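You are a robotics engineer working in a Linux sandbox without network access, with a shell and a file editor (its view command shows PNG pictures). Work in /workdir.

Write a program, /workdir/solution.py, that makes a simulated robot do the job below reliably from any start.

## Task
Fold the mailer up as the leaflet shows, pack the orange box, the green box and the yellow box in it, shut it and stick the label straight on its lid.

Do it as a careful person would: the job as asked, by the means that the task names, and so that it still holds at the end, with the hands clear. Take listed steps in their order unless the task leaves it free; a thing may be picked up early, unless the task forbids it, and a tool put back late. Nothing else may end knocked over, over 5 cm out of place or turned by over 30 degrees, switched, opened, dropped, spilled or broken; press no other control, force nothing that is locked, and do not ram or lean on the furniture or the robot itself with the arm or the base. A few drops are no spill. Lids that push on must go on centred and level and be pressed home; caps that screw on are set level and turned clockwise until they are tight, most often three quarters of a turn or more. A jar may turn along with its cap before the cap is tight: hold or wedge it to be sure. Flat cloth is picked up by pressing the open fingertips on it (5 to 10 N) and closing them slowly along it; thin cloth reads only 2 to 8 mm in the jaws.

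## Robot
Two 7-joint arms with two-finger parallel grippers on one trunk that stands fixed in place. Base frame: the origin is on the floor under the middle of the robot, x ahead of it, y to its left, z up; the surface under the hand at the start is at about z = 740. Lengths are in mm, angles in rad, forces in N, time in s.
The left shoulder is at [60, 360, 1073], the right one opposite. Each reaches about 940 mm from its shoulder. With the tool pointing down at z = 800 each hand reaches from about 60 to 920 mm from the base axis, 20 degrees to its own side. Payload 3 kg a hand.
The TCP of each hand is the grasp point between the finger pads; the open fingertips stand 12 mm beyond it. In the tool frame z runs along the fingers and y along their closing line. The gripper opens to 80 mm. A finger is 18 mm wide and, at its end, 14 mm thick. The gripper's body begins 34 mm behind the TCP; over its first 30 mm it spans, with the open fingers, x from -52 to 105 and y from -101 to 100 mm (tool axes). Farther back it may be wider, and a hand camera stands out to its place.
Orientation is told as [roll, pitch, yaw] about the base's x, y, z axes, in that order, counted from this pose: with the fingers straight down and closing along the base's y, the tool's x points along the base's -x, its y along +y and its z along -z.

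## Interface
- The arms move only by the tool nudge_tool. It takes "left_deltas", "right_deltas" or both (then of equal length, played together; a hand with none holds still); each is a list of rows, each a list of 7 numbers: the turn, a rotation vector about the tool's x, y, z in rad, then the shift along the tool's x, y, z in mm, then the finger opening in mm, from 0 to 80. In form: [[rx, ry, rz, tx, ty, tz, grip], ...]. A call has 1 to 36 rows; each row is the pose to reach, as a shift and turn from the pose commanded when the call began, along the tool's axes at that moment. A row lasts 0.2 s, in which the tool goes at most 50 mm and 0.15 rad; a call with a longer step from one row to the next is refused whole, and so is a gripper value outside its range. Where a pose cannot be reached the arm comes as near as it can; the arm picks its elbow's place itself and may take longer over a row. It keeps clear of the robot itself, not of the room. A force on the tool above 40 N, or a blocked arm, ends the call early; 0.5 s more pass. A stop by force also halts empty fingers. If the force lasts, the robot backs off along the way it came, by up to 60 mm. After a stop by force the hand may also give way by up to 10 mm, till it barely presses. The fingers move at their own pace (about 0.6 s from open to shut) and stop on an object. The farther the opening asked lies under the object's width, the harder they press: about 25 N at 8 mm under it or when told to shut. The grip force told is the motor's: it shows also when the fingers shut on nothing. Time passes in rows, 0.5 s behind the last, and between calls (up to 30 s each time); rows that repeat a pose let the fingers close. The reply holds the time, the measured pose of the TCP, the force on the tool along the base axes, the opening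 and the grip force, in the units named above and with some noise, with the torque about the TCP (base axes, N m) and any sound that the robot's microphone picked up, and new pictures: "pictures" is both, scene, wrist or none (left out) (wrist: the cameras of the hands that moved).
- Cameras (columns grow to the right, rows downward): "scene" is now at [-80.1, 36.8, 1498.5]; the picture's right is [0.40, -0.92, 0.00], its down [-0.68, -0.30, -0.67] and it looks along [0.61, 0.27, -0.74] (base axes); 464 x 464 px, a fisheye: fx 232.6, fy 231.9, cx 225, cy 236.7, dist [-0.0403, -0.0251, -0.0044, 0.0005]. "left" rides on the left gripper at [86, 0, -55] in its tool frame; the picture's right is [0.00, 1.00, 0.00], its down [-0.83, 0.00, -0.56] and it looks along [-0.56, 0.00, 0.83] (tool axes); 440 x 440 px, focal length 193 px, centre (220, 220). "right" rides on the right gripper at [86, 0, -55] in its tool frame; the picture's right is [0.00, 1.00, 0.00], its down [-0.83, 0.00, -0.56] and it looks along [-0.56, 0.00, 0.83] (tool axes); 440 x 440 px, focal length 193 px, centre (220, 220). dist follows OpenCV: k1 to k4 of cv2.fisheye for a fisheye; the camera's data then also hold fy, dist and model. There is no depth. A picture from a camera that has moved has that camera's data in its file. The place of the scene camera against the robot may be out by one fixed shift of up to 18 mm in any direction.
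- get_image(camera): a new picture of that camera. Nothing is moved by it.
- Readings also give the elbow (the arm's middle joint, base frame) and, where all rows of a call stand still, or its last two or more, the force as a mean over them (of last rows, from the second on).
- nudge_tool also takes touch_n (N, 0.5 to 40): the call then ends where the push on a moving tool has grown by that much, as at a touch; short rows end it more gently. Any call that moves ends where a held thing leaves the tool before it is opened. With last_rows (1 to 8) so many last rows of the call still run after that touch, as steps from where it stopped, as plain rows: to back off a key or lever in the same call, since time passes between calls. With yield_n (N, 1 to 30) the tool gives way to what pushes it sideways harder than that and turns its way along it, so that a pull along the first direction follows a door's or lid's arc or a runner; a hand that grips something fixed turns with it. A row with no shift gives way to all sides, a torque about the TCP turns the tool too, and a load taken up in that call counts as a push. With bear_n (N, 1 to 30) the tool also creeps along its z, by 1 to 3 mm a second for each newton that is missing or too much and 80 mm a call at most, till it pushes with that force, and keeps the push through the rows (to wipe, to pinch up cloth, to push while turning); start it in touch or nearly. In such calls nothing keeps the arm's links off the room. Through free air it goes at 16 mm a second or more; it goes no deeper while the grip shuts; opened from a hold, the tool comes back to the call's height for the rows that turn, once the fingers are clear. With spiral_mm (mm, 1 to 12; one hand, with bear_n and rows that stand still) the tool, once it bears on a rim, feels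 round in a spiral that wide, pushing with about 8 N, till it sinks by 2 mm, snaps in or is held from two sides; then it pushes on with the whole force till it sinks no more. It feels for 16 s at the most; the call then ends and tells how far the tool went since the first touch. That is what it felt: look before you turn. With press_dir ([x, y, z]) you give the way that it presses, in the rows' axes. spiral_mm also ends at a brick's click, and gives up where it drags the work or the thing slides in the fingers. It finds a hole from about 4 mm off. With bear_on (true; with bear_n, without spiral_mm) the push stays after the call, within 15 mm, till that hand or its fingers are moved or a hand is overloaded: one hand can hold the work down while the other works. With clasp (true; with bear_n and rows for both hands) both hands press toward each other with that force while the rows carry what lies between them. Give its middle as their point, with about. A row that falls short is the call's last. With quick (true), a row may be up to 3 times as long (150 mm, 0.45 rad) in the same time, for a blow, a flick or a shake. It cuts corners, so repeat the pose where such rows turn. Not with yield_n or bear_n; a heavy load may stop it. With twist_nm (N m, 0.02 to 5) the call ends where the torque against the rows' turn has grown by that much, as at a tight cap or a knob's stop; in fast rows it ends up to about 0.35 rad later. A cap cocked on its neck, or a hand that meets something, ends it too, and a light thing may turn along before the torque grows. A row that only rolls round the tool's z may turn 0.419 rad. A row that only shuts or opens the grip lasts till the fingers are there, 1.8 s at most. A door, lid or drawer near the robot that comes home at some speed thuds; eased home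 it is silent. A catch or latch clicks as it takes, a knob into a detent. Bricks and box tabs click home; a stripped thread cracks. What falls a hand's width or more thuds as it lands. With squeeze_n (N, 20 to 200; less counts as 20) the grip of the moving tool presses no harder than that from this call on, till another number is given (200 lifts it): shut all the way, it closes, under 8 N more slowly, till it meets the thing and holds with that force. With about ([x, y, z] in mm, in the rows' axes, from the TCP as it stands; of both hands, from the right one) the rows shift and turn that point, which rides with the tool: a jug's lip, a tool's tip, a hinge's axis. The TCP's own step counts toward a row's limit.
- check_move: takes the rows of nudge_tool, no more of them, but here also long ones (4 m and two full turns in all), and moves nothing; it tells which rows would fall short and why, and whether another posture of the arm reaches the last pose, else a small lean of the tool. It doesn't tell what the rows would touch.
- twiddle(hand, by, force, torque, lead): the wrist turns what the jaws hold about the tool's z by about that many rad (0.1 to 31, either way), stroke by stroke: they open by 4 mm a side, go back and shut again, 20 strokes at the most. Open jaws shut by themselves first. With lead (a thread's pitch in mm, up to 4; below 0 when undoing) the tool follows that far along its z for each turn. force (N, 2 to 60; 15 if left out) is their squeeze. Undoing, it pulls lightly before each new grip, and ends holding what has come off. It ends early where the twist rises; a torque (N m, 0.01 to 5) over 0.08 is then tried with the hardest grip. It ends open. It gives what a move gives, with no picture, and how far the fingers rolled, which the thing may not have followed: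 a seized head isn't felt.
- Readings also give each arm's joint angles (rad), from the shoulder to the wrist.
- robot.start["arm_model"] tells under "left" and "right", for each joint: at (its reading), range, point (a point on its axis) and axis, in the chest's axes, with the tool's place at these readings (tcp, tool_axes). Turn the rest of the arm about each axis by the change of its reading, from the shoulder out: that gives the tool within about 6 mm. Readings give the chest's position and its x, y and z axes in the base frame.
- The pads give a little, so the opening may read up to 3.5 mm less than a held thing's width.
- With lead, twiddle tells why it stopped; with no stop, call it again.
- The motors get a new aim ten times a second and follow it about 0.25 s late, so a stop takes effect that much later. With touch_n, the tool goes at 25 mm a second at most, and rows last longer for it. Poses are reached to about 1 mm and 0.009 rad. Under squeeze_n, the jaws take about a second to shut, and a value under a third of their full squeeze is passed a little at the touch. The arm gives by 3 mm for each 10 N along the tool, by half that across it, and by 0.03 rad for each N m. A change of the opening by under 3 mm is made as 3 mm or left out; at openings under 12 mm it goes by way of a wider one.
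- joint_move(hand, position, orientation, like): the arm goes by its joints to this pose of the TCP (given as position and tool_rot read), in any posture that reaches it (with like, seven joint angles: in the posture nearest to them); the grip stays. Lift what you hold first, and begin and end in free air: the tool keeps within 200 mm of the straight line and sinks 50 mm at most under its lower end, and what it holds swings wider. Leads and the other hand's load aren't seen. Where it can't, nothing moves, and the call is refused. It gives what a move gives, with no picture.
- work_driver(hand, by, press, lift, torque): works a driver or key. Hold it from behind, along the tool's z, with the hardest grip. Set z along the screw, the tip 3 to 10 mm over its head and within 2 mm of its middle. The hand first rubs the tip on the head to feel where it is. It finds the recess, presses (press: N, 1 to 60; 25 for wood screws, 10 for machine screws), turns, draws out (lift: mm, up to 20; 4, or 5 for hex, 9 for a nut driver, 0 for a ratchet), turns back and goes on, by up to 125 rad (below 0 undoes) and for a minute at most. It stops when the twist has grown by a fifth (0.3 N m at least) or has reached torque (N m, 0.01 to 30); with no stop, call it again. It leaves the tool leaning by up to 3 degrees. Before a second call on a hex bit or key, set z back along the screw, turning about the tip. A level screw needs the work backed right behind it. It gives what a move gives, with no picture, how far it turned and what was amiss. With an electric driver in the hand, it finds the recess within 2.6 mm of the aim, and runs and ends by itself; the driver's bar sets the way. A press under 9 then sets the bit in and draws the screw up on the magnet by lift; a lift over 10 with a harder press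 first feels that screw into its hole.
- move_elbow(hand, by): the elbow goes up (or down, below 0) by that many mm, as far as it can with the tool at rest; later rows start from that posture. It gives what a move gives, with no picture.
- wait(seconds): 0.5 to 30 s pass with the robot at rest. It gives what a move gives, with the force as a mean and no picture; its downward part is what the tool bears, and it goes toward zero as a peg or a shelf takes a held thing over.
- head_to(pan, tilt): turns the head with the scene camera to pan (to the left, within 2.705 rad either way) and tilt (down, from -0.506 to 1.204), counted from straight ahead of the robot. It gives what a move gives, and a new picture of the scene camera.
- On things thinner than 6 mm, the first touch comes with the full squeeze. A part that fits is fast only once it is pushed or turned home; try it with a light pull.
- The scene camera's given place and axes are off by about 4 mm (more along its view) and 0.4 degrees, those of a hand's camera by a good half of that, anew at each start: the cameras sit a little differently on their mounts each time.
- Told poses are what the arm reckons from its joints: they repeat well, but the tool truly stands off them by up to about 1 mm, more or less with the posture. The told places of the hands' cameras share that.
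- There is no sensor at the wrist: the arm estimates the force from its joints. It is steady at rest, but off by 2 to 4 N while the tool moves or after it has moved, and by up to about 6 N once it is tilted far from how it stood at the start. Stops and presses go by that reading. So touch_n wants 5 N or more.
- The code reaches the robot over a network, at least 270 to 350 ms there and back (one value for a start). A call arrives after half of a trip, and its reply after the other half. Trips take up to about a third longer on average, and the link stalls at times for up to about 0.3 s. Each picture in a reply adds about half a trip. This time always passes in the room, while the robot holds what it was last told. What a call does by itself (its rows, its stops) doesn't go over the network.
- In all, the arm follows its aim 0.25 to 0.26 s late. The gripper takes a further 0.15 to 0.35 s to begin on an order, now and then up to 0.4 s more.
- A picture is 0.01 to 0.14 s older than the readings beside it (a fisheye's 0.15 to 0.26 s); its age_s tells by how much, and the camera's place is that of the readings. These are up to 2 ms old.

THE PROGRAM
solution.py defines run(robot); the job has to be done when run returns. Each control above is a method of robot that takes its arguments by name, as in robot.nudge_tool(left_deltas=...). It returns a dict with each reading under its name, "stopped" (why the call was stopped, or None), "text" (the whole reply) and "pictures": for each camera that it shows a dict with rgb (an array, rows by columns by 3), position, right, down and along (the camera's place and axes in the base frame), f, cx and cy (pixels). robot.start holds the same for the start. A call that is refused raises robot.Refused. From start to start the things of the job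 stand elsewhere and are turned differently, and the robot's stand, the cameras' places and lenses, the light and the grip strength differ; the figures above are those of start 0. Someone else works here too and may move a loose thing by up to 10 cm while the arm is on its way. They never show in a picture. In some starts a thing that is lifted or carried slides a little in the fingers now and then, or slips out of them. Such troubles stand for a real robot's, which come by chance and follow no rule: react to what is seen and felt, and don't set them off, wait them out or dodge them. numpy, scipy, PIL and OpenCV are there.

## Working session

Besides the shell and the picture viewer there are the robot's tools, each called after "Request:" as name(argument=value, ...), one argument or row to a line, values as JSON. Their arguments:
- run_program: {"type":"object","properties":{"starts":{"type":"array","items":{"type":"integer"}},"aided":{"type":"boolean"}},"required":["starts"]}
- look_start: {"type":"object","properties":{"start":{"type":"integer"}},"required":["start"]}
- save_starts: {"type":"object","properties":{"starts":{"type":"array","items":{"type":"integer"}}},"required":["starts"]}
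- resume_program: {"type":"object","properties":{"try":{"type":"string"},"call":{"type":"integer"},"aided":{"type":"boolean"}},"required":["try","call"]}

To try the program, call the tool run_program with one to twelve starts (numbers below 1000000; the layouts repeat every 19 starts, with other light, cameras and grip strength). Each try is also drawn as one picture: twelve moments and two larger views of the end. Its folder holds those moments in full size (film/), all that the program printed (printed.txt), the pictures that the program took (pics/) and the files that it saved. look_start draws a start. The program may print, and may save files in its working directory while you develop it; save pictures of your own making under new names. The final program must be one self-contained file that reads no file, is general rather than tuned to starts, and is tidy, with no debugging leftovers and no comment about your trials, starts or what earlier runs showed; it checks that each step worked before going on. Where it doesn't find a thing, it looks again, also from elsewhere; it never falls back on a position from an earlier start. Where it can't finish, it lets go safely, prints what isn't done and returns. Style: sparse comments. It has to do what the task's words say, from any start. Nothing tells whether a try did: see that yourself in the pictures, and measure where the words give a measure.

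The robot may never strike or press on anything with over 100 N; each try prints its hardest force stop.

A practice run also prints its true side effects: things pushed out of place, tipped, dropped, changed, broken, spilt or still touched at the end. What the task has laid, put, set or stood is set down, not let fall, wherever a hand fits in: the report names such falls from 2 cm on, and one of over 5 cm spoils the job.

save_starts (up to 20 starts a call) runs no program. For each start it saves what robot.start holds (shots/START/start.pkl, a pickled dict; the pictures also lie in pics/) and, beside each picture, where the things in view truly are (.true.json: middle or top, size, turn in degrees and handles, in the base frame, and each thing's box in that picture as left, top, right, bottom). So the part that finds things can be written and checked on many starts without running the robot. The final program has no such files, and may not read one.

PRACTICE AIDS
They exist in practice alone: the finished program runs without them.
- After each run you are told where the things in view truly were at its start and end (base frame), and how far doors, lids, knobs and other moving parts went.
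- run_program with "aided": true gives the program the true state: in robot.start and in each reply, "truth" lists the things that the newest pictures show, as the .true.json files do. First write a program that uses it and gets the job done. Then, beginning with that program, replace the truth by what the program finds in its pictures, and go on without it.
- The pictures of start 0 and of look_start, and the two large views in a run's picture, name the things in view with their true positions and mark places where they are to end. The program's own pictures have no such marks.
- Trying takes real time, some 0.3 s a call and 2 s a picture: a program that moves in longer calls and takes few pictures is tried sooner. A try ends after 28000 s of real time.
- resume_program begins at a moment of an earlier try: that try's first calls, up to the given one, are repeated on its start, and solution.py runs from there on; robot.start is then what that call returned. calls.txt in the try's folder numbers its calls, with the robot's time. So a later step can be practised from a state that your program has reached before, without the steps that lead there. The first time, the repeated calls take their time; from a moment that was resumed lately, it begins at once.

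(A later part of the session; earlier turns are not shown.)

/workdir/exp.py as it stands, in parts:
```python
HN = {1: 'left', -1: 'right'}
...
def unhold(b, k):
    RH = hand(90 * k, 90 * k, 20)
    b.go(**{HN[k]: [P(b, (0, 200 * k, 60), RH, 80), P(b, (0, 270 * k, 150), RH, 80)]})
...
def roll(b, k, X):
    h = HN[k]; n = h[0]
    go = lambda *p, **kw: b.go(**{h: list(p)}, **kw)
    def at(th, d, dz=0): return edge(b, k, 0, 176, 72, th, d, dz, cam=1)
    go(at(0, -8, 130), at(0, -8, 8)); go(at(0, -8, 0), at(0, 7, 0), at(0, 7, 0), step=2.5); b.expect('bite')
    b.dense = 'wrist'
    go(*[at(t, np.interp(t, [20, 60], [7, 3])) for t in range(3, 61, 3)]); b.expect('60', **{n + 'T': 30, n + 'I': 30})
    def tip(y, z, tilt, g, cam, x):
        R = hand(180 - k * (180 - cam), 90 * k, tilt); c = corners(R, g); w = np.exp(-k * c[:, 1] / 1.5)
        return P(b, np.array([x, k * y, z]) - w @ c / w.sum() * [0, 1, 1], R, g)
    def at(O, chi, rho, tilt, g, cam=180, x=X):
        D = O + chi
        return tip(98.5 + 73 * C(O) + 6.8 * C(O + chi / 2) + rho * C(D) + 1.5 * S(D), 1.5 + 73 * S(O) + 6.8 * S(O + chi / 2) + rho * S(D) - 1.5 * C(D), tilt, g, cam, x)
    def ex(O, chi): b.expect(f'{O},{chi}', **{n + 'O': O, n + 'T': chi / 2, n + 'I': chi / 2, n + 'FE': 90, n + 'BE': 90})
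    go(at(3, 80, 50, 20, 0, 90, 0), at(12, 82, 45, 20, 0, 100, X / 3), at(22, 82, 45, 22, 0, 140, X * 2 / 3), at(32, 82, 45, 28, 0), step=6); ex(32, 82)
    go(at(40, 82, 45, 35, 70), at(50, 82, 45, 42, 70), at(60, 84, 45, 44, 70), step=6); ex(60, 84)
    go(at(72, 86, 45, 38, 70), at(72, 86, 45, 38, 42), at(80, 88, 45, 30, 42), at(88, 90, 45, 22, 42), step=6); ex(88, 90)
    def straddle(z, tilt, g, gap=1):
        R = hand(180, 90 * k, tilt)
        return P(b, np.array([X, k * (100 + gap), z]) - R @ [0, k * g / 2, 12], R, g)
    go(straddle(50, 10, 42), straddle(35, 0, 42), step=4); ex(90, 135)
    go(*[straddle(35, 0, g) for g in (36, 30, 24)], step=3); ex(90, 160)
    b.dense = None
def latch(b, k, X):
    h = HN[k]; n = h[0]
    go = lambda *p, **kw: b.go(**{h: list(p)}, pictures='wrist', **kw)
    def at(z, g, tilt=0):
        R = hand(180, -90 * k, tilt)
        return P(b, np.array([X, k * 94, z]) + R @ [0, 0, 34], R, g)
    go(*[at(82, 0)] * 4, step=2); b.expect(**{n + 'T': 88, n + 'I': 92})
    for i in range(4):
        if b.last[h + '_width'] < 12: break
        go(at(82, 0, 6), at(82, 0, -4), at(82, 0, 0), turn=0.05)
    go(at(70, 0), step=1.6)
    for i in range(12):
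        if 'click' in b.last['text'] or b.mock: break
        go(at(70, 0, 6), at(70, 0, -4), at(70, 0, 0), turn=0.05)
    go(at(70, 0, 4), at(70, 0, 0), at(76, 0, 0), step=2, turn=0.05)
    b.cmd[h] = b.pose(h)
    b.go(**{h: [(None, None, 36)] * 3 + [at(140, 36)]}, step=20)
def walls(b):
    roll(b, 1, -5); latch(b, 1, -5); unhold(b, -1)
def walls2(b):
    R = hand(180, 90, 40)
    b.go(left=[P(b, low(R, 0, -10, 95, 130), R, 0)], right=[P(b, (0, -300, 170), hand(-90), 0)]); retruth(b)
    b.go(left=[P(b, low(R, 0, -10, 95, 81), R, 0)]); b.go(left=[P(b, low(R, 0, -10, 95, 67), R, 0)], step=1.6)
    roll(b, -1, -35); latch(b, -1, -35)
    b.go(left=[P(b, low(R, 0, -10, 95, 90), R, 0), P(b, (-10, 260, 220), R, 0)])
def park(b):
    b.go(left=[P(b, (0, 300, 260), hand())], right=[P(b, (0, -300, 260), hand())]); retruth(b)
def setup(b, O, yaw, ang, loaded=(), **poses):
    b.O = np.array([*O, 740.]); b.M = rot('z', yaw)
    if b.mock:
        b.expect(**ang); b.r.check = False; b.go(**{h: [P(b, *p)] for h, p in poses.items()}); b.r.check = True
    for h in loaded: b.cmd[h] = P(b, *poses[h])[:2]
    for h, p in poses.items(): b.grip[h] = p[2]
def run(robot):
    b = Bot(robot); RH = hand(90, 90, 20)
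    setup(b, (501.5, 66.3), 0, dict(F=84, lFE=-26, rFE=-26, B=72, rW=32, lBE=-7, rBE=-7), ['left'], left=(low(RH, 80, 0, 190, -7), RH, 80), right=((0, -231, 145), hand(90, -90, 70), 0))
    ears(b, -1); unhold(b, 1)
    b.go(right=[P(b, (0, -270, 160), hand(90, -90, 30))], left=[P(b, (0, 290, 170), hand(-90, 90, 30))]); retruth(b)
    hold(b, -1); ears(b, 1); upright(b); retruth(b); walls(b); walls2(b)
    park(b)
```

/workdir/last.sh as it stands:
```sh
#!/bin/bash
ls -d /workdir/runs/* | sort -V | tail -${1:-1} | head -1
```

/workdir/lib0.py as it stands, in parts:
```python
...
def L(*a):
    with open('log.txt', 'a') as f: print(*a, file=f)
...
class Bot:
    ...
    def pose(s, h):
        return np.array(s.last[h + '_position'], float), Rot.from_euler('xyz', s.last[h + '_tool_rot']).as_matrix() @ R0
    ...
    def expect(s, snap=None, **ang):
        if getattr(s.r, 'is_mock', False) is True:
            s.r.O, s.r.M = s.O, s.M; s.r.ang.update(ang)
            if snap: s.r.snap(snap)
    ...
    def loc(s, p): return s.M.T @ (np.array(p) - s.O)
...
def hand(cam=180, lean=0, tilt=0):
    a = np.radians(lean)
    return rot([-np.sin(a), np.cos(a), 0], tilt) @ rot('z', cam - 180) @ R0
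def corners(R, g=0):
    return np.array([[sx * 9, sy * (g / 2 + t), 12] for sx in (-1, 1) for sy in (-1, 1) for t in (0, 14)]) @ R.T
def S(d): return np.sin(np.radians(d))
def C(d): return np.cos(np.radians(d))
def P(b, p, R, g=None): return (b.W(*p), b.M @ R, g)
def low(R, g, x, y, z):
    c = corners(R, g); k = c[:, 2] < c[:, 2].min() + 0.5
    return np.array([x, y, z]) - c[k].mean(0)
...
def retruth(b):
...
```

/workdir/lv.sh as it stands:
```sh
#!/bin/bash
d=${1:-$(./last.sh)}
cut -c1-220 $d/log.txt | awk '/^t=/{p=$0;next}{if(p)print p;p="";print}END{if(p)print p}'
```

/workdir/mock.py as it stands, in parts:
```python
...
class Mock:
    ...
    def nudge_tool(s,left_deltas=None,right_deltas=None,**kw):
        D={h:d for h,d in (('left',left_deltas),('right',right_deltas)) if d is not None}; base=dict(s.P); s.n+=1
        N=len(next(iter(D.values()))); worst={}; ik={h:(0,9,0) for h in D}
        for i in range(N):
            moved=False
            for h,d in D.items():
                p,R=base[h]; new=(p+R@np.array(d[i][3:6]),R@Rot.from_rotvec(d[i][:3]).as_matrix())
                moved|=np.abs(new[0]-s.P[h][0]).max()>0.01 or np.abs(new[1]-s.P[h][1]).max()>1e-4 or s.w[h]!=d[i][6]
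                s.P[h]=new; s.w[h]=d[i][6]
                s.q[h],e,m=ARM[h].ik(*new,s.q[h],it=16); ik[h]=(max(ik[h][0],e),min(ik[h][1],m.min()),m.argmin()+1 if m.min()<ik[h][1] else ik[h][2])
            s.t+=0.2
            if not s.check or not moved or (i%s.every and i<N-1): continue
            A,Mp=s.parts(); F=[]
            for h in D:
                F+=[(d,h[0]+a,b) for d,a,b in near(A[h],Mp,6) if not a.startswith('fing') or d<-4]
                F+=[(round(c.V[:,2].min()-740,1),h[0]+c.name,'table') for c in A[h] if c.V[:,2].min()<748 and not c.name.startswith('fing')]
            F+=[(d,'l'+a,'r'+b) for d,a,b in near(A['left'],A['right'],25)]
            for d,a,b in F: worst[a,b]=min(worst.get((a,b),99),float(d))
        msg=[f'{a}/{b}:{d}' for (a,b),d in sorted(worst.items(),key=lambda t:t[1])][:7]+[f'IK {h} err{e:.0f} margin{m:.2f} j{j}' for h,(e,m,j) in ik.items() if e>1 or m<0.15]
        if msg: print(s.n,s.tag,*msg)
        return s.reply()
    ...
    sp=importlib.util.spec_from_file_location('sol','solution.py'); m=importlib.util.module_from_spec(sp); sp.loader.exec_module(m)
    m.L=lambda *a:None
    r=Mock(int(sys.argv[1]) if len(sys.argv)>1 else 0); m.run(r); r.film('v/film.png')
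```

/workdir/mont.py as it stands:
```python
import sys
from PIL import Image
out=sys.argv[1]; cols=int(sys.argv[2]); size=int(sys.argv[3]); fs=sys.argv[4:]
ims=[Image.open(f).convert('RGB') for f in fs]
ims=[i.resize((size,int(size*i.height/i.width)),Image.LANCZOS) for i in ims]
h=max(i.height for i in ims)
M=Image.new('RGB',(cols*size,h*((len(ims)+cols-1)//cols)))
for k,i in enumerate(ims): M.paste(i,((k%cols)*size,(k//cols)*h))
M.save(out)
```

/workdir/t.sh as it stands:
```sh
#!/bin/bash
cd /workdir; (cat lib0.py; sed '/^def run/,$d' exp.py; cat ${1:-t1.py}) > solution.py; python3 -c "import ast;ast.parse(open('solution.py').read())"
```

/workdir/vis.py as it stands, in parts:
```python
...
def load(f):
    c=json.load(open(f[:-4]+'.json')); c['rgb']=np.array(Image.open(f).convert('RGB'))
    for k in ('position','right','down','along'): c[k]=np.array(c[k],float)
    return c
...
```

```bash
cd /workdir && cat > t2.py <<'E'
def run(robot):
    b = Bot(robot)
    setup(b, (505.8, 64), 0, dict(F=88, B=88, rW=35, lO=90, lT=88, lI=92, lFE=90, lBE=90, rFE=86, rBE=85), left=((0, 250, 200), hand(180, 90, 40), 0), right=((0, -300, 170), hand(-90), 0))
    robot.every = 1
    roll(b, -1, -35)
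E
./t.sh t2.py; sed -i 's/near(A\[h\],Mp,6)/near(A[h],Mp,getattr(s,"lim",6))/' mock.py; sed -i 's/    robot.every = 1/    robot.every = 1; robot.lim = 15/' t2.py; ./t.sh t2.py; python3 mock.py 0 | cut -c1-250; ls runs/047_start0/pics | head -80 | tr '\n' ' '
```

```text
5  rfing+/rI:-9.2 rfing-/rI:-9.2
6  rfing+/rI:-15.8 rbody/rI:11.5
7  rfing-/rI:-24.6 rfing+/rI:-19.4 rfing-/rT:-12.7 rfing-/rO:-10.0 rbody/rI:7.3 rblock/rW:10.8
8  rfing+/rI:-24.8 rbody/rI:-2.3 rbody/rT:0.6 rbody/rO:6.6 rblock/rI:9.0 rbody/rFE:9.3 rbody/F:10.7
9  rfing+/rI:-20.4 rbody/rT:2.6 rbody/rI:2.9 rbody/rO:6.6 rbody/rFE:9.3 rbody/F:10.7 rblock/rT:12.6
118_left.json 118_left.png 119_left.json 119_left.png 120_left.json 120_left.png 121_left.json 121_left.png 122_left.json 122_left.png 123_left.json 123_left.png 125_left.json 125_left.png 126_left.json 126_left.png 127_left.json 127_left.png 128_left.json 128_left.png 129_left.json 129_left.png 134_scene.json 134_scene.png 139_right.json 139_right.png 140_right.json 140_right.png 142_right.json 142_right.png 143_right.json 143_right.png 144_right.json 144_right.png 145_right.json 145_right.png 146_right.json 146_right.png 147_right.json 147_right.png 148_right.json 148_right.png 150_right.json 150_right.png 151_right.json 151_right.png 152_right.json 152_right.png 153_right.json 153_right.png 154_right.json 154_right.png 155_right.json 155_right.png 156_right.json 156_right.png 158_right.json 158_right.png 159_right.json 159_right.png 160_right.json 160_right.png 161_right.json 161_right.png 165_scene.json 165_scene.png 
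```

```bash
cd /workdir && python3 mont.py v/a.png 4 400 runs/047_start0/pics/{134_scene,139_right,140_right,142_right,143_right,144_right,145_right,165_scene}.png; ls runs/047_start0/film
```

```text
00_279s.png
01_295s.png
02_295s.png
03_312s.png
04_317s.png
05_337s.png
06_337s.png
07_357s.png
08_378s.png
09_397s.png
10_397s.png
11_397s.png
```

View /workdir/v/a.png

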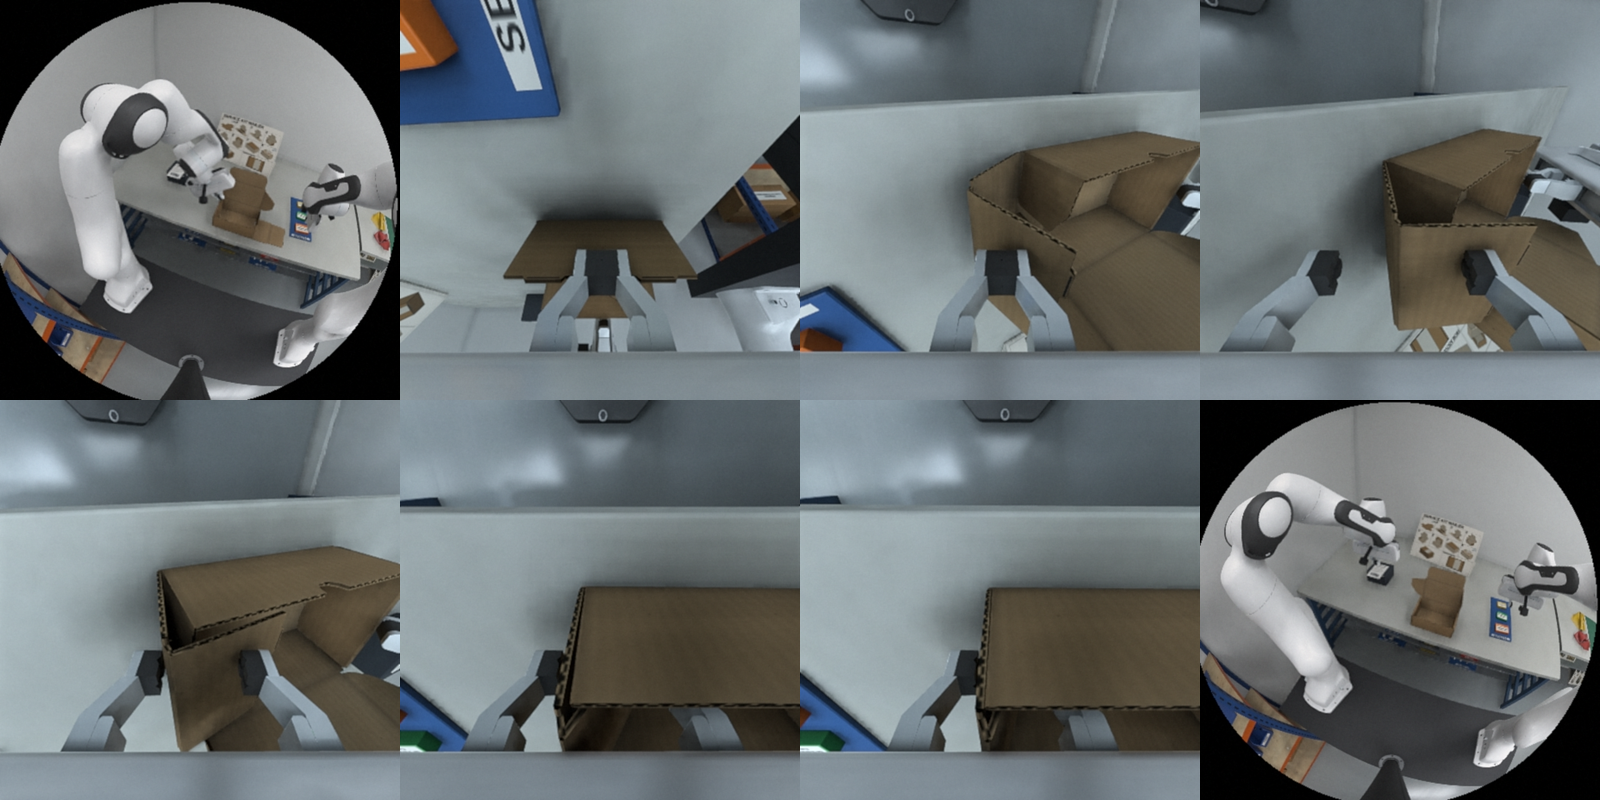

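```bash
cd /workdir
python3 - <<'E'
s=open('exp.py').read()
a=s.index('def latch'); z=s.index('def park')
s=s[:a]+'''def latch(b, k, X):
    h = HN[k]; n = h[0]
    go = lambda *p, **kw: b.go(**{h: list(p)}, pictures='wrist', **kw)
    def at(z, g, tilt=0):
        R = hand(180, -90 * k, tilt)
        return P(b, np.array([X, k * 95, z - 20]) + R @ [0, 0, 14], R, g)
    go(*[at(82, 0)] * 4, step=2); b.expect(**{n + 'T': 88, n + 'I': 92})
    for i in range(4):
        if b.last[h + '_width'] < 12: break
        go(*[at(82, 0, 6)] * 3, *[at(82, 0, -4)] * 3, at(82, 0, 0), turn=0.05)
    go(at(70, 0), step=1.6)
    for i in range(12):
        if 'click' in b.last['text'] or (b.mock and i): break
        z = max(b.loc(b.pose(h)[0])[2] + 34 - 9, 66)
        go(*[at(z, 0, 9)] * 3, *[at(z, 0, -1)] * 2, turn=0.05)
    go(at(76, 0, 0), step=2, turn=0.05)
    b.cmd[h] = b.pose(h)
    b.go(**{h: [(None, None, 36)] * 3 + [at(140, 36)]}, step=20)
def walls(b):
    roll(b, 1, -5); latch(b, 1, -5); unhold(b, -1)
def top(b, k, x=-10):
    R = hand(180, 90 * k, 40); h = HN[k]
    b.go(**{h: [P(b, low(R, 0, x, 95 * k, 130), R, 0), P(b, low(R, 0, x, 95 * k, 81), R, 0)]}); b.go(**{h: [P(b, low(R, 0, x, 95 * k, 67), R, 0)]}, step=1.6)
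def untop(b, k, x=-10):
    R = hand(180, 90 * k, 40)
    b.go(**{HN[k]: [P(b, low(R, 0, x, 95 * k, 90), R, 0), P(b, (x, 260 * k, 200), R, 0)]})
def flatten(b):
    R = hand(90, -90, 70)
    def tip(x, y, z): return P(b, np.array([x, y, z]) - R @ [0, 0, 12], R, 0)
    b.go(right=[tip(0, -220, 140), tip(0, -120, 138)]); b.go(right=[tip(88, -120, 138)] + [tip(88, -120, 138)] * 5, step=12, pictures='scene'); b.expect(rW=-8)
    b.go(right=[tip(30, -125, 138), tip(20, -230, 140)], pictures='wrist')
def walls2(b):
    R = hand(180, 90, 40)
    b.go(left=[P(b, low(R, 0, -10, 95, 130), R, 0)], right=[P(b, (0, -260, 160), hand(90, -90, 50), 0)]); retruth(b)
    top(b, 1); flatten(b); b.go(right=[P(b, (0, -290, 170), hand(180), 0)])
    roll(b, -1, -25); latch(b, -1, -25); untop(b, 1)
def pack(b):
    T = {t['name']: t for t in b.r.get_image(camera='right')['truth']} if not b.mock else {t['name']: t for t in b.r.start['truth']}
    for name, w, y, tilt, lean in (('green box', 42, 17, 8, -90), ('yellow box', 36, 60, 12, -90), ('orange box', 46, -42, 12, 90)):
        t = T[name]; c = np.array([*t['centre'][:2], 740.]); a = (t['yaw'] + 180) % 180 - 180
        G = hand(a); c = c + 8 * G[:, 0]
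        b.go(right=[(c + [0, 0, 110], G, w + 24), (c + [0, 0, 26], G, w + 24)], step=30)
        b.go(right=[(None, None, 0)] * 4 + [(c + [0, 0, 150], G, 0)], step=25)
        R = hand(180, lean, tilt)
        zp = 78 - (90.2 - abs(y) + 34 * S(tilt)) * np.tan(np.radians(tilt)); z = max(zp - 34 * C(tilt), 21 + 12 + (w / 2 + 14) * S(tilt) * (name == 'yellow box'))
        b.go(right=[P(b, (-20, -230, 150), hand(180), 0), P(b, (-8, y, 130), R, 0), P(b, (-8, y, z + 15), R, 0)], step=30)
        b.go(right=[P(b, (-8, y, z), R, 0)], step=4, pictures='wrist')
        b.go(right=[(None, None, w + 10)] * 4 + [P(b, (-8, y, 130), R, w + 10), P(b, (-20, -230, 150), hand(180))], step=30)
'''+s[z:]
open('exp.py','w').write(s)
E
cat > t1.py <<'E'
def run(robot):
    b = Bot(robot); RH = hand(-90, -90, 20)
    setup(b, (505.8, 64), 0, dict(F=88, B=86, rW=33, lO=90, lT=60, lI=100, lFE=90, lBE=90, rFE=86, rBE=85), left=((-5, 88, 47), hand(), 24), right=(low(RH, 80, 0, -190, 3), RH, 80))
    b.cmd['right'] = (b.cmd['right'][0] - [3.4, -2.3, 9.8], RH)
    latch(b, 1, -5); unhold(b, -1); walls2(b); park(b); pack(b); park(b)
E
./t.sh; python3 mock.py 0 | cut -c1-200; python3 -c "
import json;print([t for t in json.load(open('shots/0/pics/000_right.true.json'))['things'] if 'box' in t['name']])"
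```

```text
2  lfing-/lI:-16.5 lfing+/lO:-10.2 lfing+/lT:-9.5 lfing+/lFE:-6.8 lfing+/lI:-4.3 lbody/lT:2.2 lbody/lI:2.9
3  lbody/lT:-6.1 lfing+/lO:-5.0 lfing-/lI:-4.8 lbody/lI:-4.6 lbody/lO:-4.4 lbody/lFE:2.9 lblock/lT:3.9
4  lbody/lT:-10.3 lbody/lI:-9.0 lbody/lO:-8.3 lfing-/lI:-7.8 lfing+/lO:-7.6 lfing-/lFE:-4.6 lbody/lFE:-0.7
5  lbody/lT:-8.4 lbody/lI:-6.9 lbody/lO:-6.8 lfing+/lO:-5.4 lfing-/lI:-5.1 lbody/lFE:0.8 lblock/lT:1.6
6  lbody/lT:-0.1 lbody/lI:1.4 lbody/lO:1.6
10  lfing+/lT:-9.0 lfing+/lO:-5.2 lfing+/lI:-4.7
12  rfing+/rW:-14.3 rfing-/rW:-7.6
13  rfing+/rW:-5.1
19  rfing+/rI:-8.0
20  rfing-/rI:-17.8 rfing+/rI:-14.2 rfing-/rT:-7.8
21  rfing+/rI:-23.9
22  rfing+/rI:-15.1
23  rfing+/rI:-15.5 rfing-/rO:-7.2 rfing-/rT:-6.0 rfing+/rT:-4.3
24  rfing+/rI:-7.1 rfing+/rT:-5.6 rbody/rT:3.7 rbody/rI:5.2 rbody/rO:5.4
25  rfing+/rI:-10.1 rfing+/rFE:-6.9 rfing+/rT:-5.3 rfing-/rO:-4.3 rbody/rT:3.7 rbody/rI:5.1 rbody/rO:5.6
26  rfing+/rI:-7.2 rfing+/rT:-5.8
32  rbody/rI:2.4 rbody/rT:2.7
33  rbody/rI:-1.6 rbody/rT:-0.3 rbody/lT:2.1 rbody/rFE:2.3 rbody/lI:3.3 rbody/rBE:3.4 rbody/lO:4.5
34  rbody/rI:-1.6 rbody/rT:-0.3 rbody/lT:2.1 rbody/rFE:2.3 rbody/lI:3.3 rbody/rBE:3.4 rbody/lO:4.5
38  rbody/lT:4.9
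39  rfing+/lI:-12.2 rfing+/lT:-10.8 rfing+/lFE:-7.9 rfing+/lO:-5.4 rbody/lT:4.9
43  rbody/rT:2.2 rbody/rI:3.3 rbody/rO:4.9
44  rbody/rT:2.2 rbody/rI:3.3 rbody/rO:4.9
[{'name': 'orange box', 'centre': [584.0, -273.0, 756.0], 'size': [78.0, 46.0, 16.0], 'yaw': -84.0, 'tilt': 0, 'foot_top_z': [748.0, 764.0], 'box': [200, 164, 243, 193]}, {'name': 'green box', 'centre': [668.0, -269.0, 756.0], 'size': [64.0, 42.0, 16.0], 'yaw': -91.0, 'tilt': 0, 'foot_top_z': [748.0, 764.0], 'box': [209, 205, 239, 225]}, {'name': 'yellow box', 'centre': [752.0, -264.0, 756.0], 'size': [56.0, 36.0, 16.0], 'yaw': -85.0, 'tilt': 0, 'foot_top_z': [748.0, 764.0], 'box': [213, 236, 238, 253]}]
```

```bash
cd /workdir && python3 - <<'E'
s=open('exp.py').read()
a=s.index('def pack'); z=s.index('def park')
s=s[:a]+'''def pack(b):
    T = {t['name']: t for t in b.r.get_image(camera='right')['truth']} if not b.mock else {t['name']: t for t in b.r.start['truth']}
    for name, ln, w, y, tilt, pitch in (('orange box', 78, 46, -41, 16, 10), ('yellow box', 56, 36, 46, 16, 10), ('green box', 64, 42, 4, 0, 22)):
        t = T[name]; c = np.array([*t['centre'][:2], 756.]); a = (t['yaw'] + 180) % 180 - 180
        G = hand(a, a, pitch); u = np.array([C(a), S(a), 0]); v = np.array([-S(a), C(a), 0]); off = ln / 2 - 14
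        p = c + off * u - 12 * G[:, 2] + [0, 0, -1]
        body = np.array([c + i * u * ln / 2 + j * v * w / 2 + [0, 0, 8 * k] for i in (-1, 1) for j in (-1, 1) for k in (-1, 1)])
        body = (body - p) @ G
        b.go(right=[(p + [0, 0, 80], G, w + 24), (p, G, w + 24)], step=30)
        b.go(right=[(None, None, 0)] * 4 + [(p + [0, 0, 125], G, 0)], step=25)
        R = hand(180, -90 * np.sign(y), tilt); x = -off + 2
        palm = 77.5 - (90.2 - abs(y) + 34 * S(tilt)) * np.tan(np.radians(tilt)) - 34 * C(tilt)
        z = max(palm, 4 - (body @ R.T)[:, 2].min(), 6 - corners(R, w + 8)[:, 2].min())
        L(name, 'z', round(z, 1), 'palm', round(palm, 1), 'drop', round(z + (body @ R.T)[:, 2].mean() - 11, 1), 'low', round(z + (body @ R.T)[:, 2].min() - 3, 1))
        b.go(right=[P(b, (-25, -200, 135), hand(180), 0), P(b, (x, y * 0.7, 130), R, 0), P(b, (x, y * 0.8, z + 25), R, 0)], step=30)
        b.go(right=[P(b, (x, y, z), R, 0)], step=4, pictures='wrist')
        b.go(right=[(None, None, w + 7)] * 4 + [P(b, (x, y * 0.8, z + 25), R), P(b, (x, y * 0.7, 130), R), P(b, (-25, -200, 135), hand(180))], step=30)
'''+s[z:]
open('exp.py','w').write(s)
E
./t.sh; sed -i 's/m.L=lambda \*a:None/m.L=(lambda *a:None if str(a[0]).startswith(("t=","  ")) else print(*a))/' mock.py; python3 mock.py 0 | cut -c1-200 | tail -14
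```

```text
13  rfing+/rW:-5.1
19  rfing+/rI:-8.0
20  rfing-/rI:-17.8 rfing+/rI:-14.2 rfing-/rT:-7.8
21  rfing+/rI:-23.9
22  rfing+/rI:-15.1
23  rfing+/rI:-15.5 rfing-/rO:-7.2 rfing-/rT:-6.0 rfing+/rT:-4.3
24  rfing+/rI:-7.1 rfing+/rT:-5.6 rbody/rT:3.7 rbody/rI:5.2 rbody/rO:5.4
25  rfing+/rI:-10.1 rfing+/rFE:-6.9 rfing+/rT:-5.3 rfing-/rO:-4.3 rbody/rT:3.7 rbody/rI:5.1 rbody/rO:5.6
26  rfing+/rI:-7.2 rfing+/rT:-5.8
orange box z 39.2 palm 28.0 drop 13.4 low 1.0
yellow box z 34.1 palm 29.5 drop 10.2 low 1.0
green box z 43.5 palm 43.5 drop 14.7 low 3.3
43  rbody/lT:1.4 rbody/rT:1.4 rbody/lI:2.9 rbody/rI:2.9 rbody/lO:3.1 rbody/rO:5.9
44  rbody/lT:1.4 rbody/rT:1.4 rbody/lI:2.9 rbody/rI:2.9 rbody/lO:3.1 rbody/rO:5.9
```

Request:
resume_program(
  try="043_start0",
  call=84,
  aided=true,
)

```text
start 0: the program crashed; ended at 338 s after 19 calls; force stops 1, the hardest at 40 N; side effects: sk box left roll is still touched; picture: runs/048_start0/film.png
truly, at the start (base frame, mm): mailer middle [523.0, 65.0, 741.0], turned -95.0 degrees; orange box middle [584.0, -273.0, 756.0], turned -84.0 degrees; mailer inside top [527.0, 64.0, 743.0], turned -95.0 degrees; green box middle [668.0, -269.0, 756.0], turned -91.0 degrees; yellow box middle [752.0, -264.0, 756.0], turned -85.0 degrees; label middle [661.0, 444.0, 815.0], turned -91.0 degrees; mailer left back ear middle [629.0, 179.0, 741.0], turned to 0.0 degrees (shut 90.0, open 0.0); mailer left outer wall middle [534.0, 199.0, 741.0], turned to 0.0 degrees (shut 90.0, open 0.0); mailer left wall top middle [537.0, 239.0, 741.0], turned to 0.0 degrees (shut 90.0, open 0.0); mailer left inner wall middle [540.0, 278.0, 741.0], turned to 0.0 degrees (shut 90.0, open 0.0); mailer left lid wing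 middle [726.0, 163.0, 741.0], turned to 0.0 degrees (shut 90.0, open 0.0); mailer right inner wall middle [506.0, -149.0, 741.0], turned to 0.0 degrees (shut 90.0, open 0.0); mailer back wall middle [621.0, 57.0, 741.0], turned to -0.0 degrees (shut 90.0, open 0.0); service kit board middle [669.0, -268.0, 744.0], turned -87.0 degrees; mailer left front ear middle [437.0, 195.0, 741.0], turned to -0.0 degrees (shut 90.0, open 0.0); mailer right wall top middle [509.0, -110.0, 741.0], turned to 0.0 degrees (shut 90.0, open 0.0)
truly, at the end (base frame, mm): mailer middle [508.0, 69.0, 741.0], turned -90.0 degrees; orange box middle [584.0, -273.0, 756.0], turned -84.0 degrees; mailer inside top [512.0, 69.0, 743.0], turned -90.0 degrees; label middle [661.0, 444.0, 815.0], turned -91.0 degrees; mailer left wall top middle [509.0, 163.0, 815.0], turned to 78.5 degrees (shut 90.0, open 0.0); mailer right inner wall middle [506.0, -145.0, 742.0], turned to 0.2 degrees (shut 90.0, open 0.0); mailer left inner wall middle [509.0, 160.0, 780.0], turned to 100.9 degrees (shut 90.0, open 0.0); mailer left outer wall middle [509.0, 167.0, 778.0], turned to 90.2 degrees (shut 90.0, open 0.0); mailer left front ear middle [474.0, 164.0, 777.0], turned to 89.8 degrees (shut 90.0, open 0.0); mailer right wall top middle [507.0, -106.0, 742.0], turned to -0.3 degrees (shut 90.0, open 0.0); mailer front wall middle [446.0, 69.0, 778.0], turned to 88.6 degrees (shut 90.0, open 0.0); mailer right outer wall middle [507.0, -66.0, 742.0], turned to 0.1 degrees (shut 90.0, open 0.0); mailer lid middle [575.0, 68.0, 874.0], turned to -1.1 degrees (shut 90.0, open 0.0); mailer back wall middle [571.0, 68.0, 778.0], turned to 88.0 degrees (shut 90.0, open 0.0); mailer tuck flap middle [581.0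, 68.0, 967.0], turned to -1.0 degrees (shut 90.0, open 0.0); service kit board middle [669.0, -268.0, 744.0], turned -87.0 degrees
truly, parts that move: mailer left back ear turns from 90 (shut) to 0 (open) degrees: 0 at the start, 0 to 90 on the way, 89.9 at the end; mailer left outer wall turns from 90 (shut) to 0 (open) degrees: 0 at the start, 0 to 90.4 on the way, 90.2 at the end; mailer left wall top turns from 90 (shut) to 0 (open) degrees: 0 at the start, 0 to 79.6 on the way, 78.5 at the end; mailer left inner wall turns from 90 (shut) to 0 (open) degrees: 0 at the start, 0 to 135.7 on the way, 100.9 at the end; mailer left lid wing turns from 90 (shut) to 0 (open) degrees: 0 at the start, -3.7 to 0 on the way, -3.7 at the end; mailer right inner wall turns from 90 (shut) to 0 (open) degrees: 0 at the start, 0 to 1.3 on the way, 0.2 at the end; mailer back wall turns from 90 (shut) to 0 (open) degrees: -0 at the start, -0 to 88 on the way, 88 at the end; mailer left front ear turns from 90 (shut) to 0 (open) degrees: -0 at the start, -0 to 90 on the way, 89.8 at the end
Traceback (most recent call last):
  File "solution.py", line 320, in run
    latch(b, 1, -5); unhold(b, -1); walls2(b); park(b); pack(b); park(b)
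                                    ~~~~~~^^^
  File "solution.py", line 290, in walls2
    roll(b, -1, -25); latch(b, -1, -25); untop(b, 1)
    ~~~~^^^^^^^^^^^^
  File "solution.py", line 236, in roll
    go(at(0, -8, 130), at(0, -8, 8)); go(at(0, -8, 0), at(0, 7, 0), at(0, 7, 0), step=2.5); b.expect('bite')
                                      ~~^^^^^^^^^^^^^^^^^^^^^^^^^^^^^^^^^^^^^^^^^^^^^^^^^^
  File "solution.py", line 234, in <lambda>
    go = lambda *p, **kw: b.go(**{h: list(p)}, **kw)
                          ~~~~^^^^^^^^^^^^^^^^^^^^^^
  File "solution.py", line 71, in go
    if s.last['stopped'] and 'passed its limit' in s.last['stopped']: raise RuntimeError(s.last['stopped'])
                                                                      ^^^^^^^^^^^^^^^^^^^^^^^^^^^^^^^^^^^^^
RuntimeError: stopped in row 12 (right hand): the force on the tool passed its limit at 40 N (the readings are from after the stop); the commanded pose is now the measured one
```

```bash
cd /workdir && ./lv.sh | cut -c1-170
```

```text
t=284 l(-5,96,48) e(0.2,0.9,-0.2) F(1,-3,1) w9 r(2,-184,17) e(3.4,-1.4,9.8) F(0,-4,24) w80  
     B=85.0 F=88.5 M=([508.0, 65.0, 743.0], -90.0, 0) lBE=90.0 lFE=90.0 lI=123.3 lO=90.4 lT=55.8 rBE=84.8 rFE=86.5 rW=32.1
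t=286 l(-4,96,46) e(0.6,1.2,10.0) F(-8,-0,28) w9 r(2,-184,17) e(3.4,-1.4,9.9) F(2,-3,24) w80  
     B=85.1 F=88.5 M=([508.0, 65.0, 742.0], -90.0, 0) lBE=90.0 lFE=90.0 lI=119.7 lO=90.3 lT=59.9 rBE=84.8 rFE=86.5 rW=32.1
t=290 l(-4,97,44) e(0.6,1.8,7.4) F(-4,-0,20) w9 r(2,-184,17) e(3.4,-1.3,9.9) F(1,-3,24) w80  
     B=85.1 F=88.5 M=([508.0, 65.0, 743.0], -90.0, 1) lBE=90.0 lFE=90.0 lI=118.9 lO=90.3 lT=60.7 rBE=84.8 rFE=86.5 rO=-2.9 rW=32.1
t=293 l(-4,97,44) e(0.9,2.0,8.5) F(-2,2,24) w9 r(2,-184,17) e(3.5,-1.2,9.9) F(2,-3,24) w80  
     B=85.1 F=88.5 M=([508.0, 65.0, 743.0], -90.0, 1) lBE=89.8 lFE=89.8 lI=115.7 lO=90.2 lT=64.1 rBE=84.8 rFE=86.5 rO=-3.0 rW=32.1
t=296 l(-4,97,43) e(1.2,1.8,8.4) F(-2,2,23) w9 r(2,-184,17) e(3.5,-1.2,9.9) F(2,-2,23) w80  
     B=85.1 F=88.5 M=([508.0, 65.0, 743.0], -90.0, 1) lBE=89.6 lFE=89.6 lI=108.9 lO=89.9 lT=71.1 rBE=84.8 rFE=86.5 rO=-2.6 rW=32.1
t=300 l(-4,97,42) e(1.5,1.9,8.2) F(-2,2,23) w9 r(2,-184,17) e(3.5,-1.1,9.9) F(2,-2,23) w80  ['heard: click, click']
     B=87.3 F=88.5 M=([508.0, 65.0, 743.0], -90.0, 1) lBE=89.6 lFE=89.6 lI=100.7 lO=89.7 lT=79.6 rBE=84.8 rFE=86.5 rO=-2.4 rW=32.1
t=301 l(-4,96,42) e(0.6,1.4,0.3) F(3,-2,2) w9 r(2,-184,17) e(3.5,-1.0,9.8) F(1,-3,24) w80  
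     B=87.5 F=88.6 M=([507.0, 65.0, 742.0], -90.0, 0) lBE=89.6 lFE=89.6 lI=100.7 lO=89.7 lT=79.6 rBE=84.8 rFE=86.5 rW=32.1
t=313 l(-9,93,148) e(0.8,0.6,-0.5) F(2,-1,-1) w0 r(2,-260,160) e(2.0,-0.5,-0.4) F(4,2,-0) w0  
frame [506.5  64.9 740. ] -0.1
     B=87.7 F=88.6 M=([506.0, 65.0, 741.0], -90.0, 0) lBE=89.6 lFE=89.6 lI=100.8 lO=89.7 lT=78.5 rW=32.1
t=324 l(-8,92,92) e(1.6,0.4,6.7) F(0,-0,21) w0 r(88,-131,142) e(-0.1,0.3,-0.0) F(4,2,-2) w0  
     B=85.0 F=88.6 M=([509.0, 65.0, 742.0], -89.0, 1) lBE=89.9 lFE=89.9 lI=100.8 lO=90.3 lT=78.5 lW=-3.7 lid=-5.4 rBE=84.8 rW=-26.1
t=326 l(-8,93,92) e(1.8,0.5,6.6) F(1,-1,22) w0 r(21,-242,144) e(0.6,-0.3,-0.3) F(5,2,-1) w0  
     B=87.7 F=88.6 M=([510.0, 65.0, 742.0], -89.0, 0) lBE=89.6 lFE=89.6 lI=100.8 lO=89.7 lT=78.5 lW=-3.7 rW=-4.2
t=338 l(-7,95,94) e(2.8,2.9,8.6) F(3,1,6) w0 r(2,-254,13) e(0.0,0.0,0.0) F(-0,-2,0) w9 stopped in row 12 (right hand): the force on the tool passed its limit ['stops so f
```

```bash
cd /workdir && tail -5 runs/048_start0/log.txt; tail -4 runs/048_start0/calls.txt; grep -n "^t=32\|^t=33[0-2]" runs/047_start0/log.txt | cut -c1-150;  python3 mont.py v/a.png 2 464 runs/048_start0/film/{10,11}*.png
```

```text
t=326 l(-8,93,92) e(1.8,0.5,6.6) F(1,-1,22) w0 r(21,-242,144) e(0.6,-0.3,-0.3) F(5,2,-1) w0  
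     B=87.7 F=88.6 M=([510.0, 65.0, 742.0], -89.0, 0) lBE=89.6 lFE=89.6 lI=100.8 lO=89.7 lT=78.5 lW=-3.7 rW=-4.2
t=330 l(-8,93,92) e(1.8,0.9,6.6) F(2,-1,21) w0 r(2,-291,170) e(1.6,-0.6,0.4) F(-1,-0,-1) w0  
t=335 l(-8,93,92) e(1.9,0.9,6.6) F(1,-1,22) w0 r(1,-265,21) e(1.4,-0.4,0.8) F(-1,-1,-0) w0  
t=338 l(-7,95,94) e(2.8,2.9,8.6) F(3,1,6) w0 r(2,-254,13) e(0.0,0.0,0.0) F(-0,-2,0) w9 stopped in row 12 (right hand): the force on the tool passed its limit ['stops so far: 1, the hardest at 40 N']
100 325.9 s nudge_tool
101 330.4 s nudge_tool
102 334.9 s nudge_tool
103 338.3 s nudge_tool
27:t=321 l(-10,91,92) e(0.3,-0.6,6.7) F(-1,-1,20) w0 r(2,-301,170) e(1.7,-0.7,0.2) F(-1,-0,0) w0  
28:t=324 l(-10,91,92) e(0.4,-0.7,6.6) F(-2,-1,22) w0 r(1,-265,20) e(0.9,0.0,-0.3) F(-1,-0,-0) w0  
29:t=327 l(-9,93,92) e(0.9,0.9,6.5) F(1,1,20) w0 r(1,-256,13) e(1.0,-5.8,0.6) F(-4,-13,6) w0  
30:t=332 l(-9,94,92) e(1.5,2.3,6.5) F(2,3,19) w0 r(1,-225,69) e(1.1,-1.0,0.3) F(1,-3,0) w0  
```

```bash
cd /workdir && python3 - <<'E'
s=open('exp.py').read()
s=s.replace("go(at(0, -8, 130), at(0, -8, 8)); go(at(0, -8, 0), at(0, 7, 0), at(0, 7, 0), step=2.5); b.expect('bite')","go(at(0, -8, 130), at(0, -8, 8)); go(at(0, -8, 0.4), at(0, 2, 0.4), step=1.5); go(at(0, 6, 0.4), at(0, 6, 0.4), step=1.2); b.expect('bite')")
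s=s.replace("np.interp(t, [20, 60], [7, 3])","np.interp(t, [20, 60], [6, 3])")
open('exp.py','w').write(s)
E
cat > t1.py <<'E'
def run(robot):
    b = Bot(robot)
    setup(b, (506.5, 64.9), -0.1, {}); b.grip = {'left': 0, 'right': 0}
    b.cmd['left'] = (b.cmd['left'][0] - [1.8, 0.9, 6.6], hand(180, 90, 40))
    roll(b, -1, -25); latch(b, -1, -25); untop(b, 1); park(b); pack(b); park(b)
E
./t.sh
```

```text
(no output)
```

Request:
resume_program(
  try="048_start0",
  call=101,
  aided=true,
)

```text
start 0: the program crashed; ended at 424 s after 30 calls; force stops 1, the hardest at 40 N; side effects: sk contacts is still touched; picture: runs/049_start0/film.png
truly, at the start (base frame, mm): mailer middle [523.0, 65.0, 741.0], turned -95.0 degrees; orange box middle [584.0, -273.0, 756.0], turned -84.0 degrees; mailer inside top [527.0, 64.0, 743.0], turned -95.0 degrees; green box middle [668.0, -269.0, 756.0], turned -91.0 degrees; yellow box middle [752.0, -264.0, 756.0], turned -85.0 degrees; label middle [661.0, 444.0, 815.0], turned -91.0 degrees; mailer left back ear middle [629.0, 179.0, 741.0], turned to 0.0 degrees (shut 90.0, open 0.0); mailer left outer wall middle [534.0, 199.0, 741.0], turned to 0.0 degrees (shut 90.0, open 0.0); mailer left wall top middle [537.0, 239.0, 741.0], turned to 0.0 degrees (shut 90.0, open 0.0); mailer left inner wall middle [540.0, 278.0, 741.0], turned to 0.0 degrees (shut 90.0, open 0.0); mailer left lid wing middle [726.0, 163.0, 741.0], turned to 0.0 degrees (shut 90.0, open 0.0); mailer right inner wall middle [506.0, -149.0, 741.0], turned to 0.0 degrees (shut 90.0, open 0.0); mailer back wall middle [621.0, 57.0, 741.0], turned to -0.0 degrees (shut 90.0, open 0.0); service kit board middle [669.0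, -268.0, 744.0], turned -87.0 degrees; mailer left front ear middle [437.0, 195.0, 741.0], turned to -0.0 degrees (shut 90.0, open 0.0); mailer right wall top middle [509.0, -110.0, 741.0], turned to 0.0 degrees (shut 90.0, open 0.0)
truly, at the end (base frame, mm): mailer middle [509.0, 66.0, 741.0], turned -89.0 degrees; orange box middle [609.0, -291.0, 756.0], turned -80.0 degrees; mailer inside top [513.0, 66.0, 743.0], turned -89.0 degrees; green box middle [668.0, -269.0, 756.0], turned -91.0 degrees; yellow box middle [752.0, -264.0, 756.0], turned -85.0 degrees; label middle [661.0, 444.0, 815.0], turned -91.0 degrees; service kit board middle [669.0, -268.0, 744.0], turned -87.0 degrees; mailer left lid wing middle [575.0, 182.0, 874.0], turned to -3.8 degrees (shut 90.0, open 0.0); mailer right outer wall middle [511.0, -55.0, 770.0], turned to 51.4 degrees (shut 90.0, open 0.0); mailer right inner wall middle [511.0, -43.0, 813.0], turned to 75.3 degrees (shut 90.0, open 0.0); mailer right lid wing middle [580.0, -47.0, 874.0], turned to -4.1 degrees (shut 90.0, open 0.0); mailer right back ear middle [546.0, -30.0, 777.0], turned to 85.7 degrees (shut 90.0, open 0.0); mailer left wall top middle [508.0, 161.0, 815.0], turned to 78.8 degrees (shut 90.0, open 0.0); label feeder middle [687.0, 444.0, 777.0], turned -91.0 degrees; mailer left outer wall middle [508.0, 164.0, 778.0], turned to 89.7 degrees (shut 90.0, open 0.0); mailer left inner wall middle [508.0, 157.0, 780.0], turned to 100.5 degrees (shut 90.0, open 0.0)
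truly, parts that move: mailer left back ear turns from 90 (shut) to 0 (open) degrees: 0 at the start, 0 to 90.1 on the way, 90.1 at the end; mailer left outer wall turns from 90 (shut) to 0 (open) degrees: 0 at the start, 0 to 90.4 on the way, 89.7 at the end; mailer left wall top turns from 90 (shut) to 0 (open) degrees: 0 at the start, 0 to 79.6 on the way, 78.8 at the end; mailer left inner wall turns from 90 (shut) to 0 (open) degrees: 0 at the start, 0 to 135.7 on the way, 100.5 at the end; mailer left lid wing turns from 90 (shut) to 0 (open) degrees: 0 at the start, -3.8 to 0 on the way, -3.8 at the end; mailer right inner wall turns from 90 (shut) to 0 (open) degrees: 0 at the start, 0 to 137.8 on the way, 75.3 at the end; mailer back wall turns from 90 (shut) to 0 (open) degrees: -0 at the start, -0 to 88.4 on the way, 88.4 at the end; mailer left front ear turns from 90 (shut) to 0 (open) degrees: -0 at the start, -0 to 90.1 on the way, 89.6 at the end
Traceback (most recent call last):
  File "solution.py", line 320, in run
    roll(b, -1, -25); latch(b, -1, -25); untop(b, 1); park(b); pack(b); park(b)
                                                               ~~~~^^^
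  File "solution.py", line 299, in pack
    b.go(right=[(p + [0, 0, 80], G, w + 24), (p, G, w + 24)], step=30)
    ~~~~^^^^^^^^^^^^^^^^^^^^^^^^^^^^^^^^^^^^^^^^^^^^^^^^^^^^^^^^^^^^^^
  File "solution.py", line 71, in go
    if s.last['stopped'] and 'passed its limit' in s.last['stopped']: raise RuntimeError(s.last['stopped'])
                                                                      ^^^^^^^^^^^^^^^^^^^^^^^^^^^^^^^^^^^^^
RuntimeError: stopped in row 18 (right hand): the force on the tool passed its limit at 40 N (the readings are from after the stop); the commanded pose is now the measured one
```

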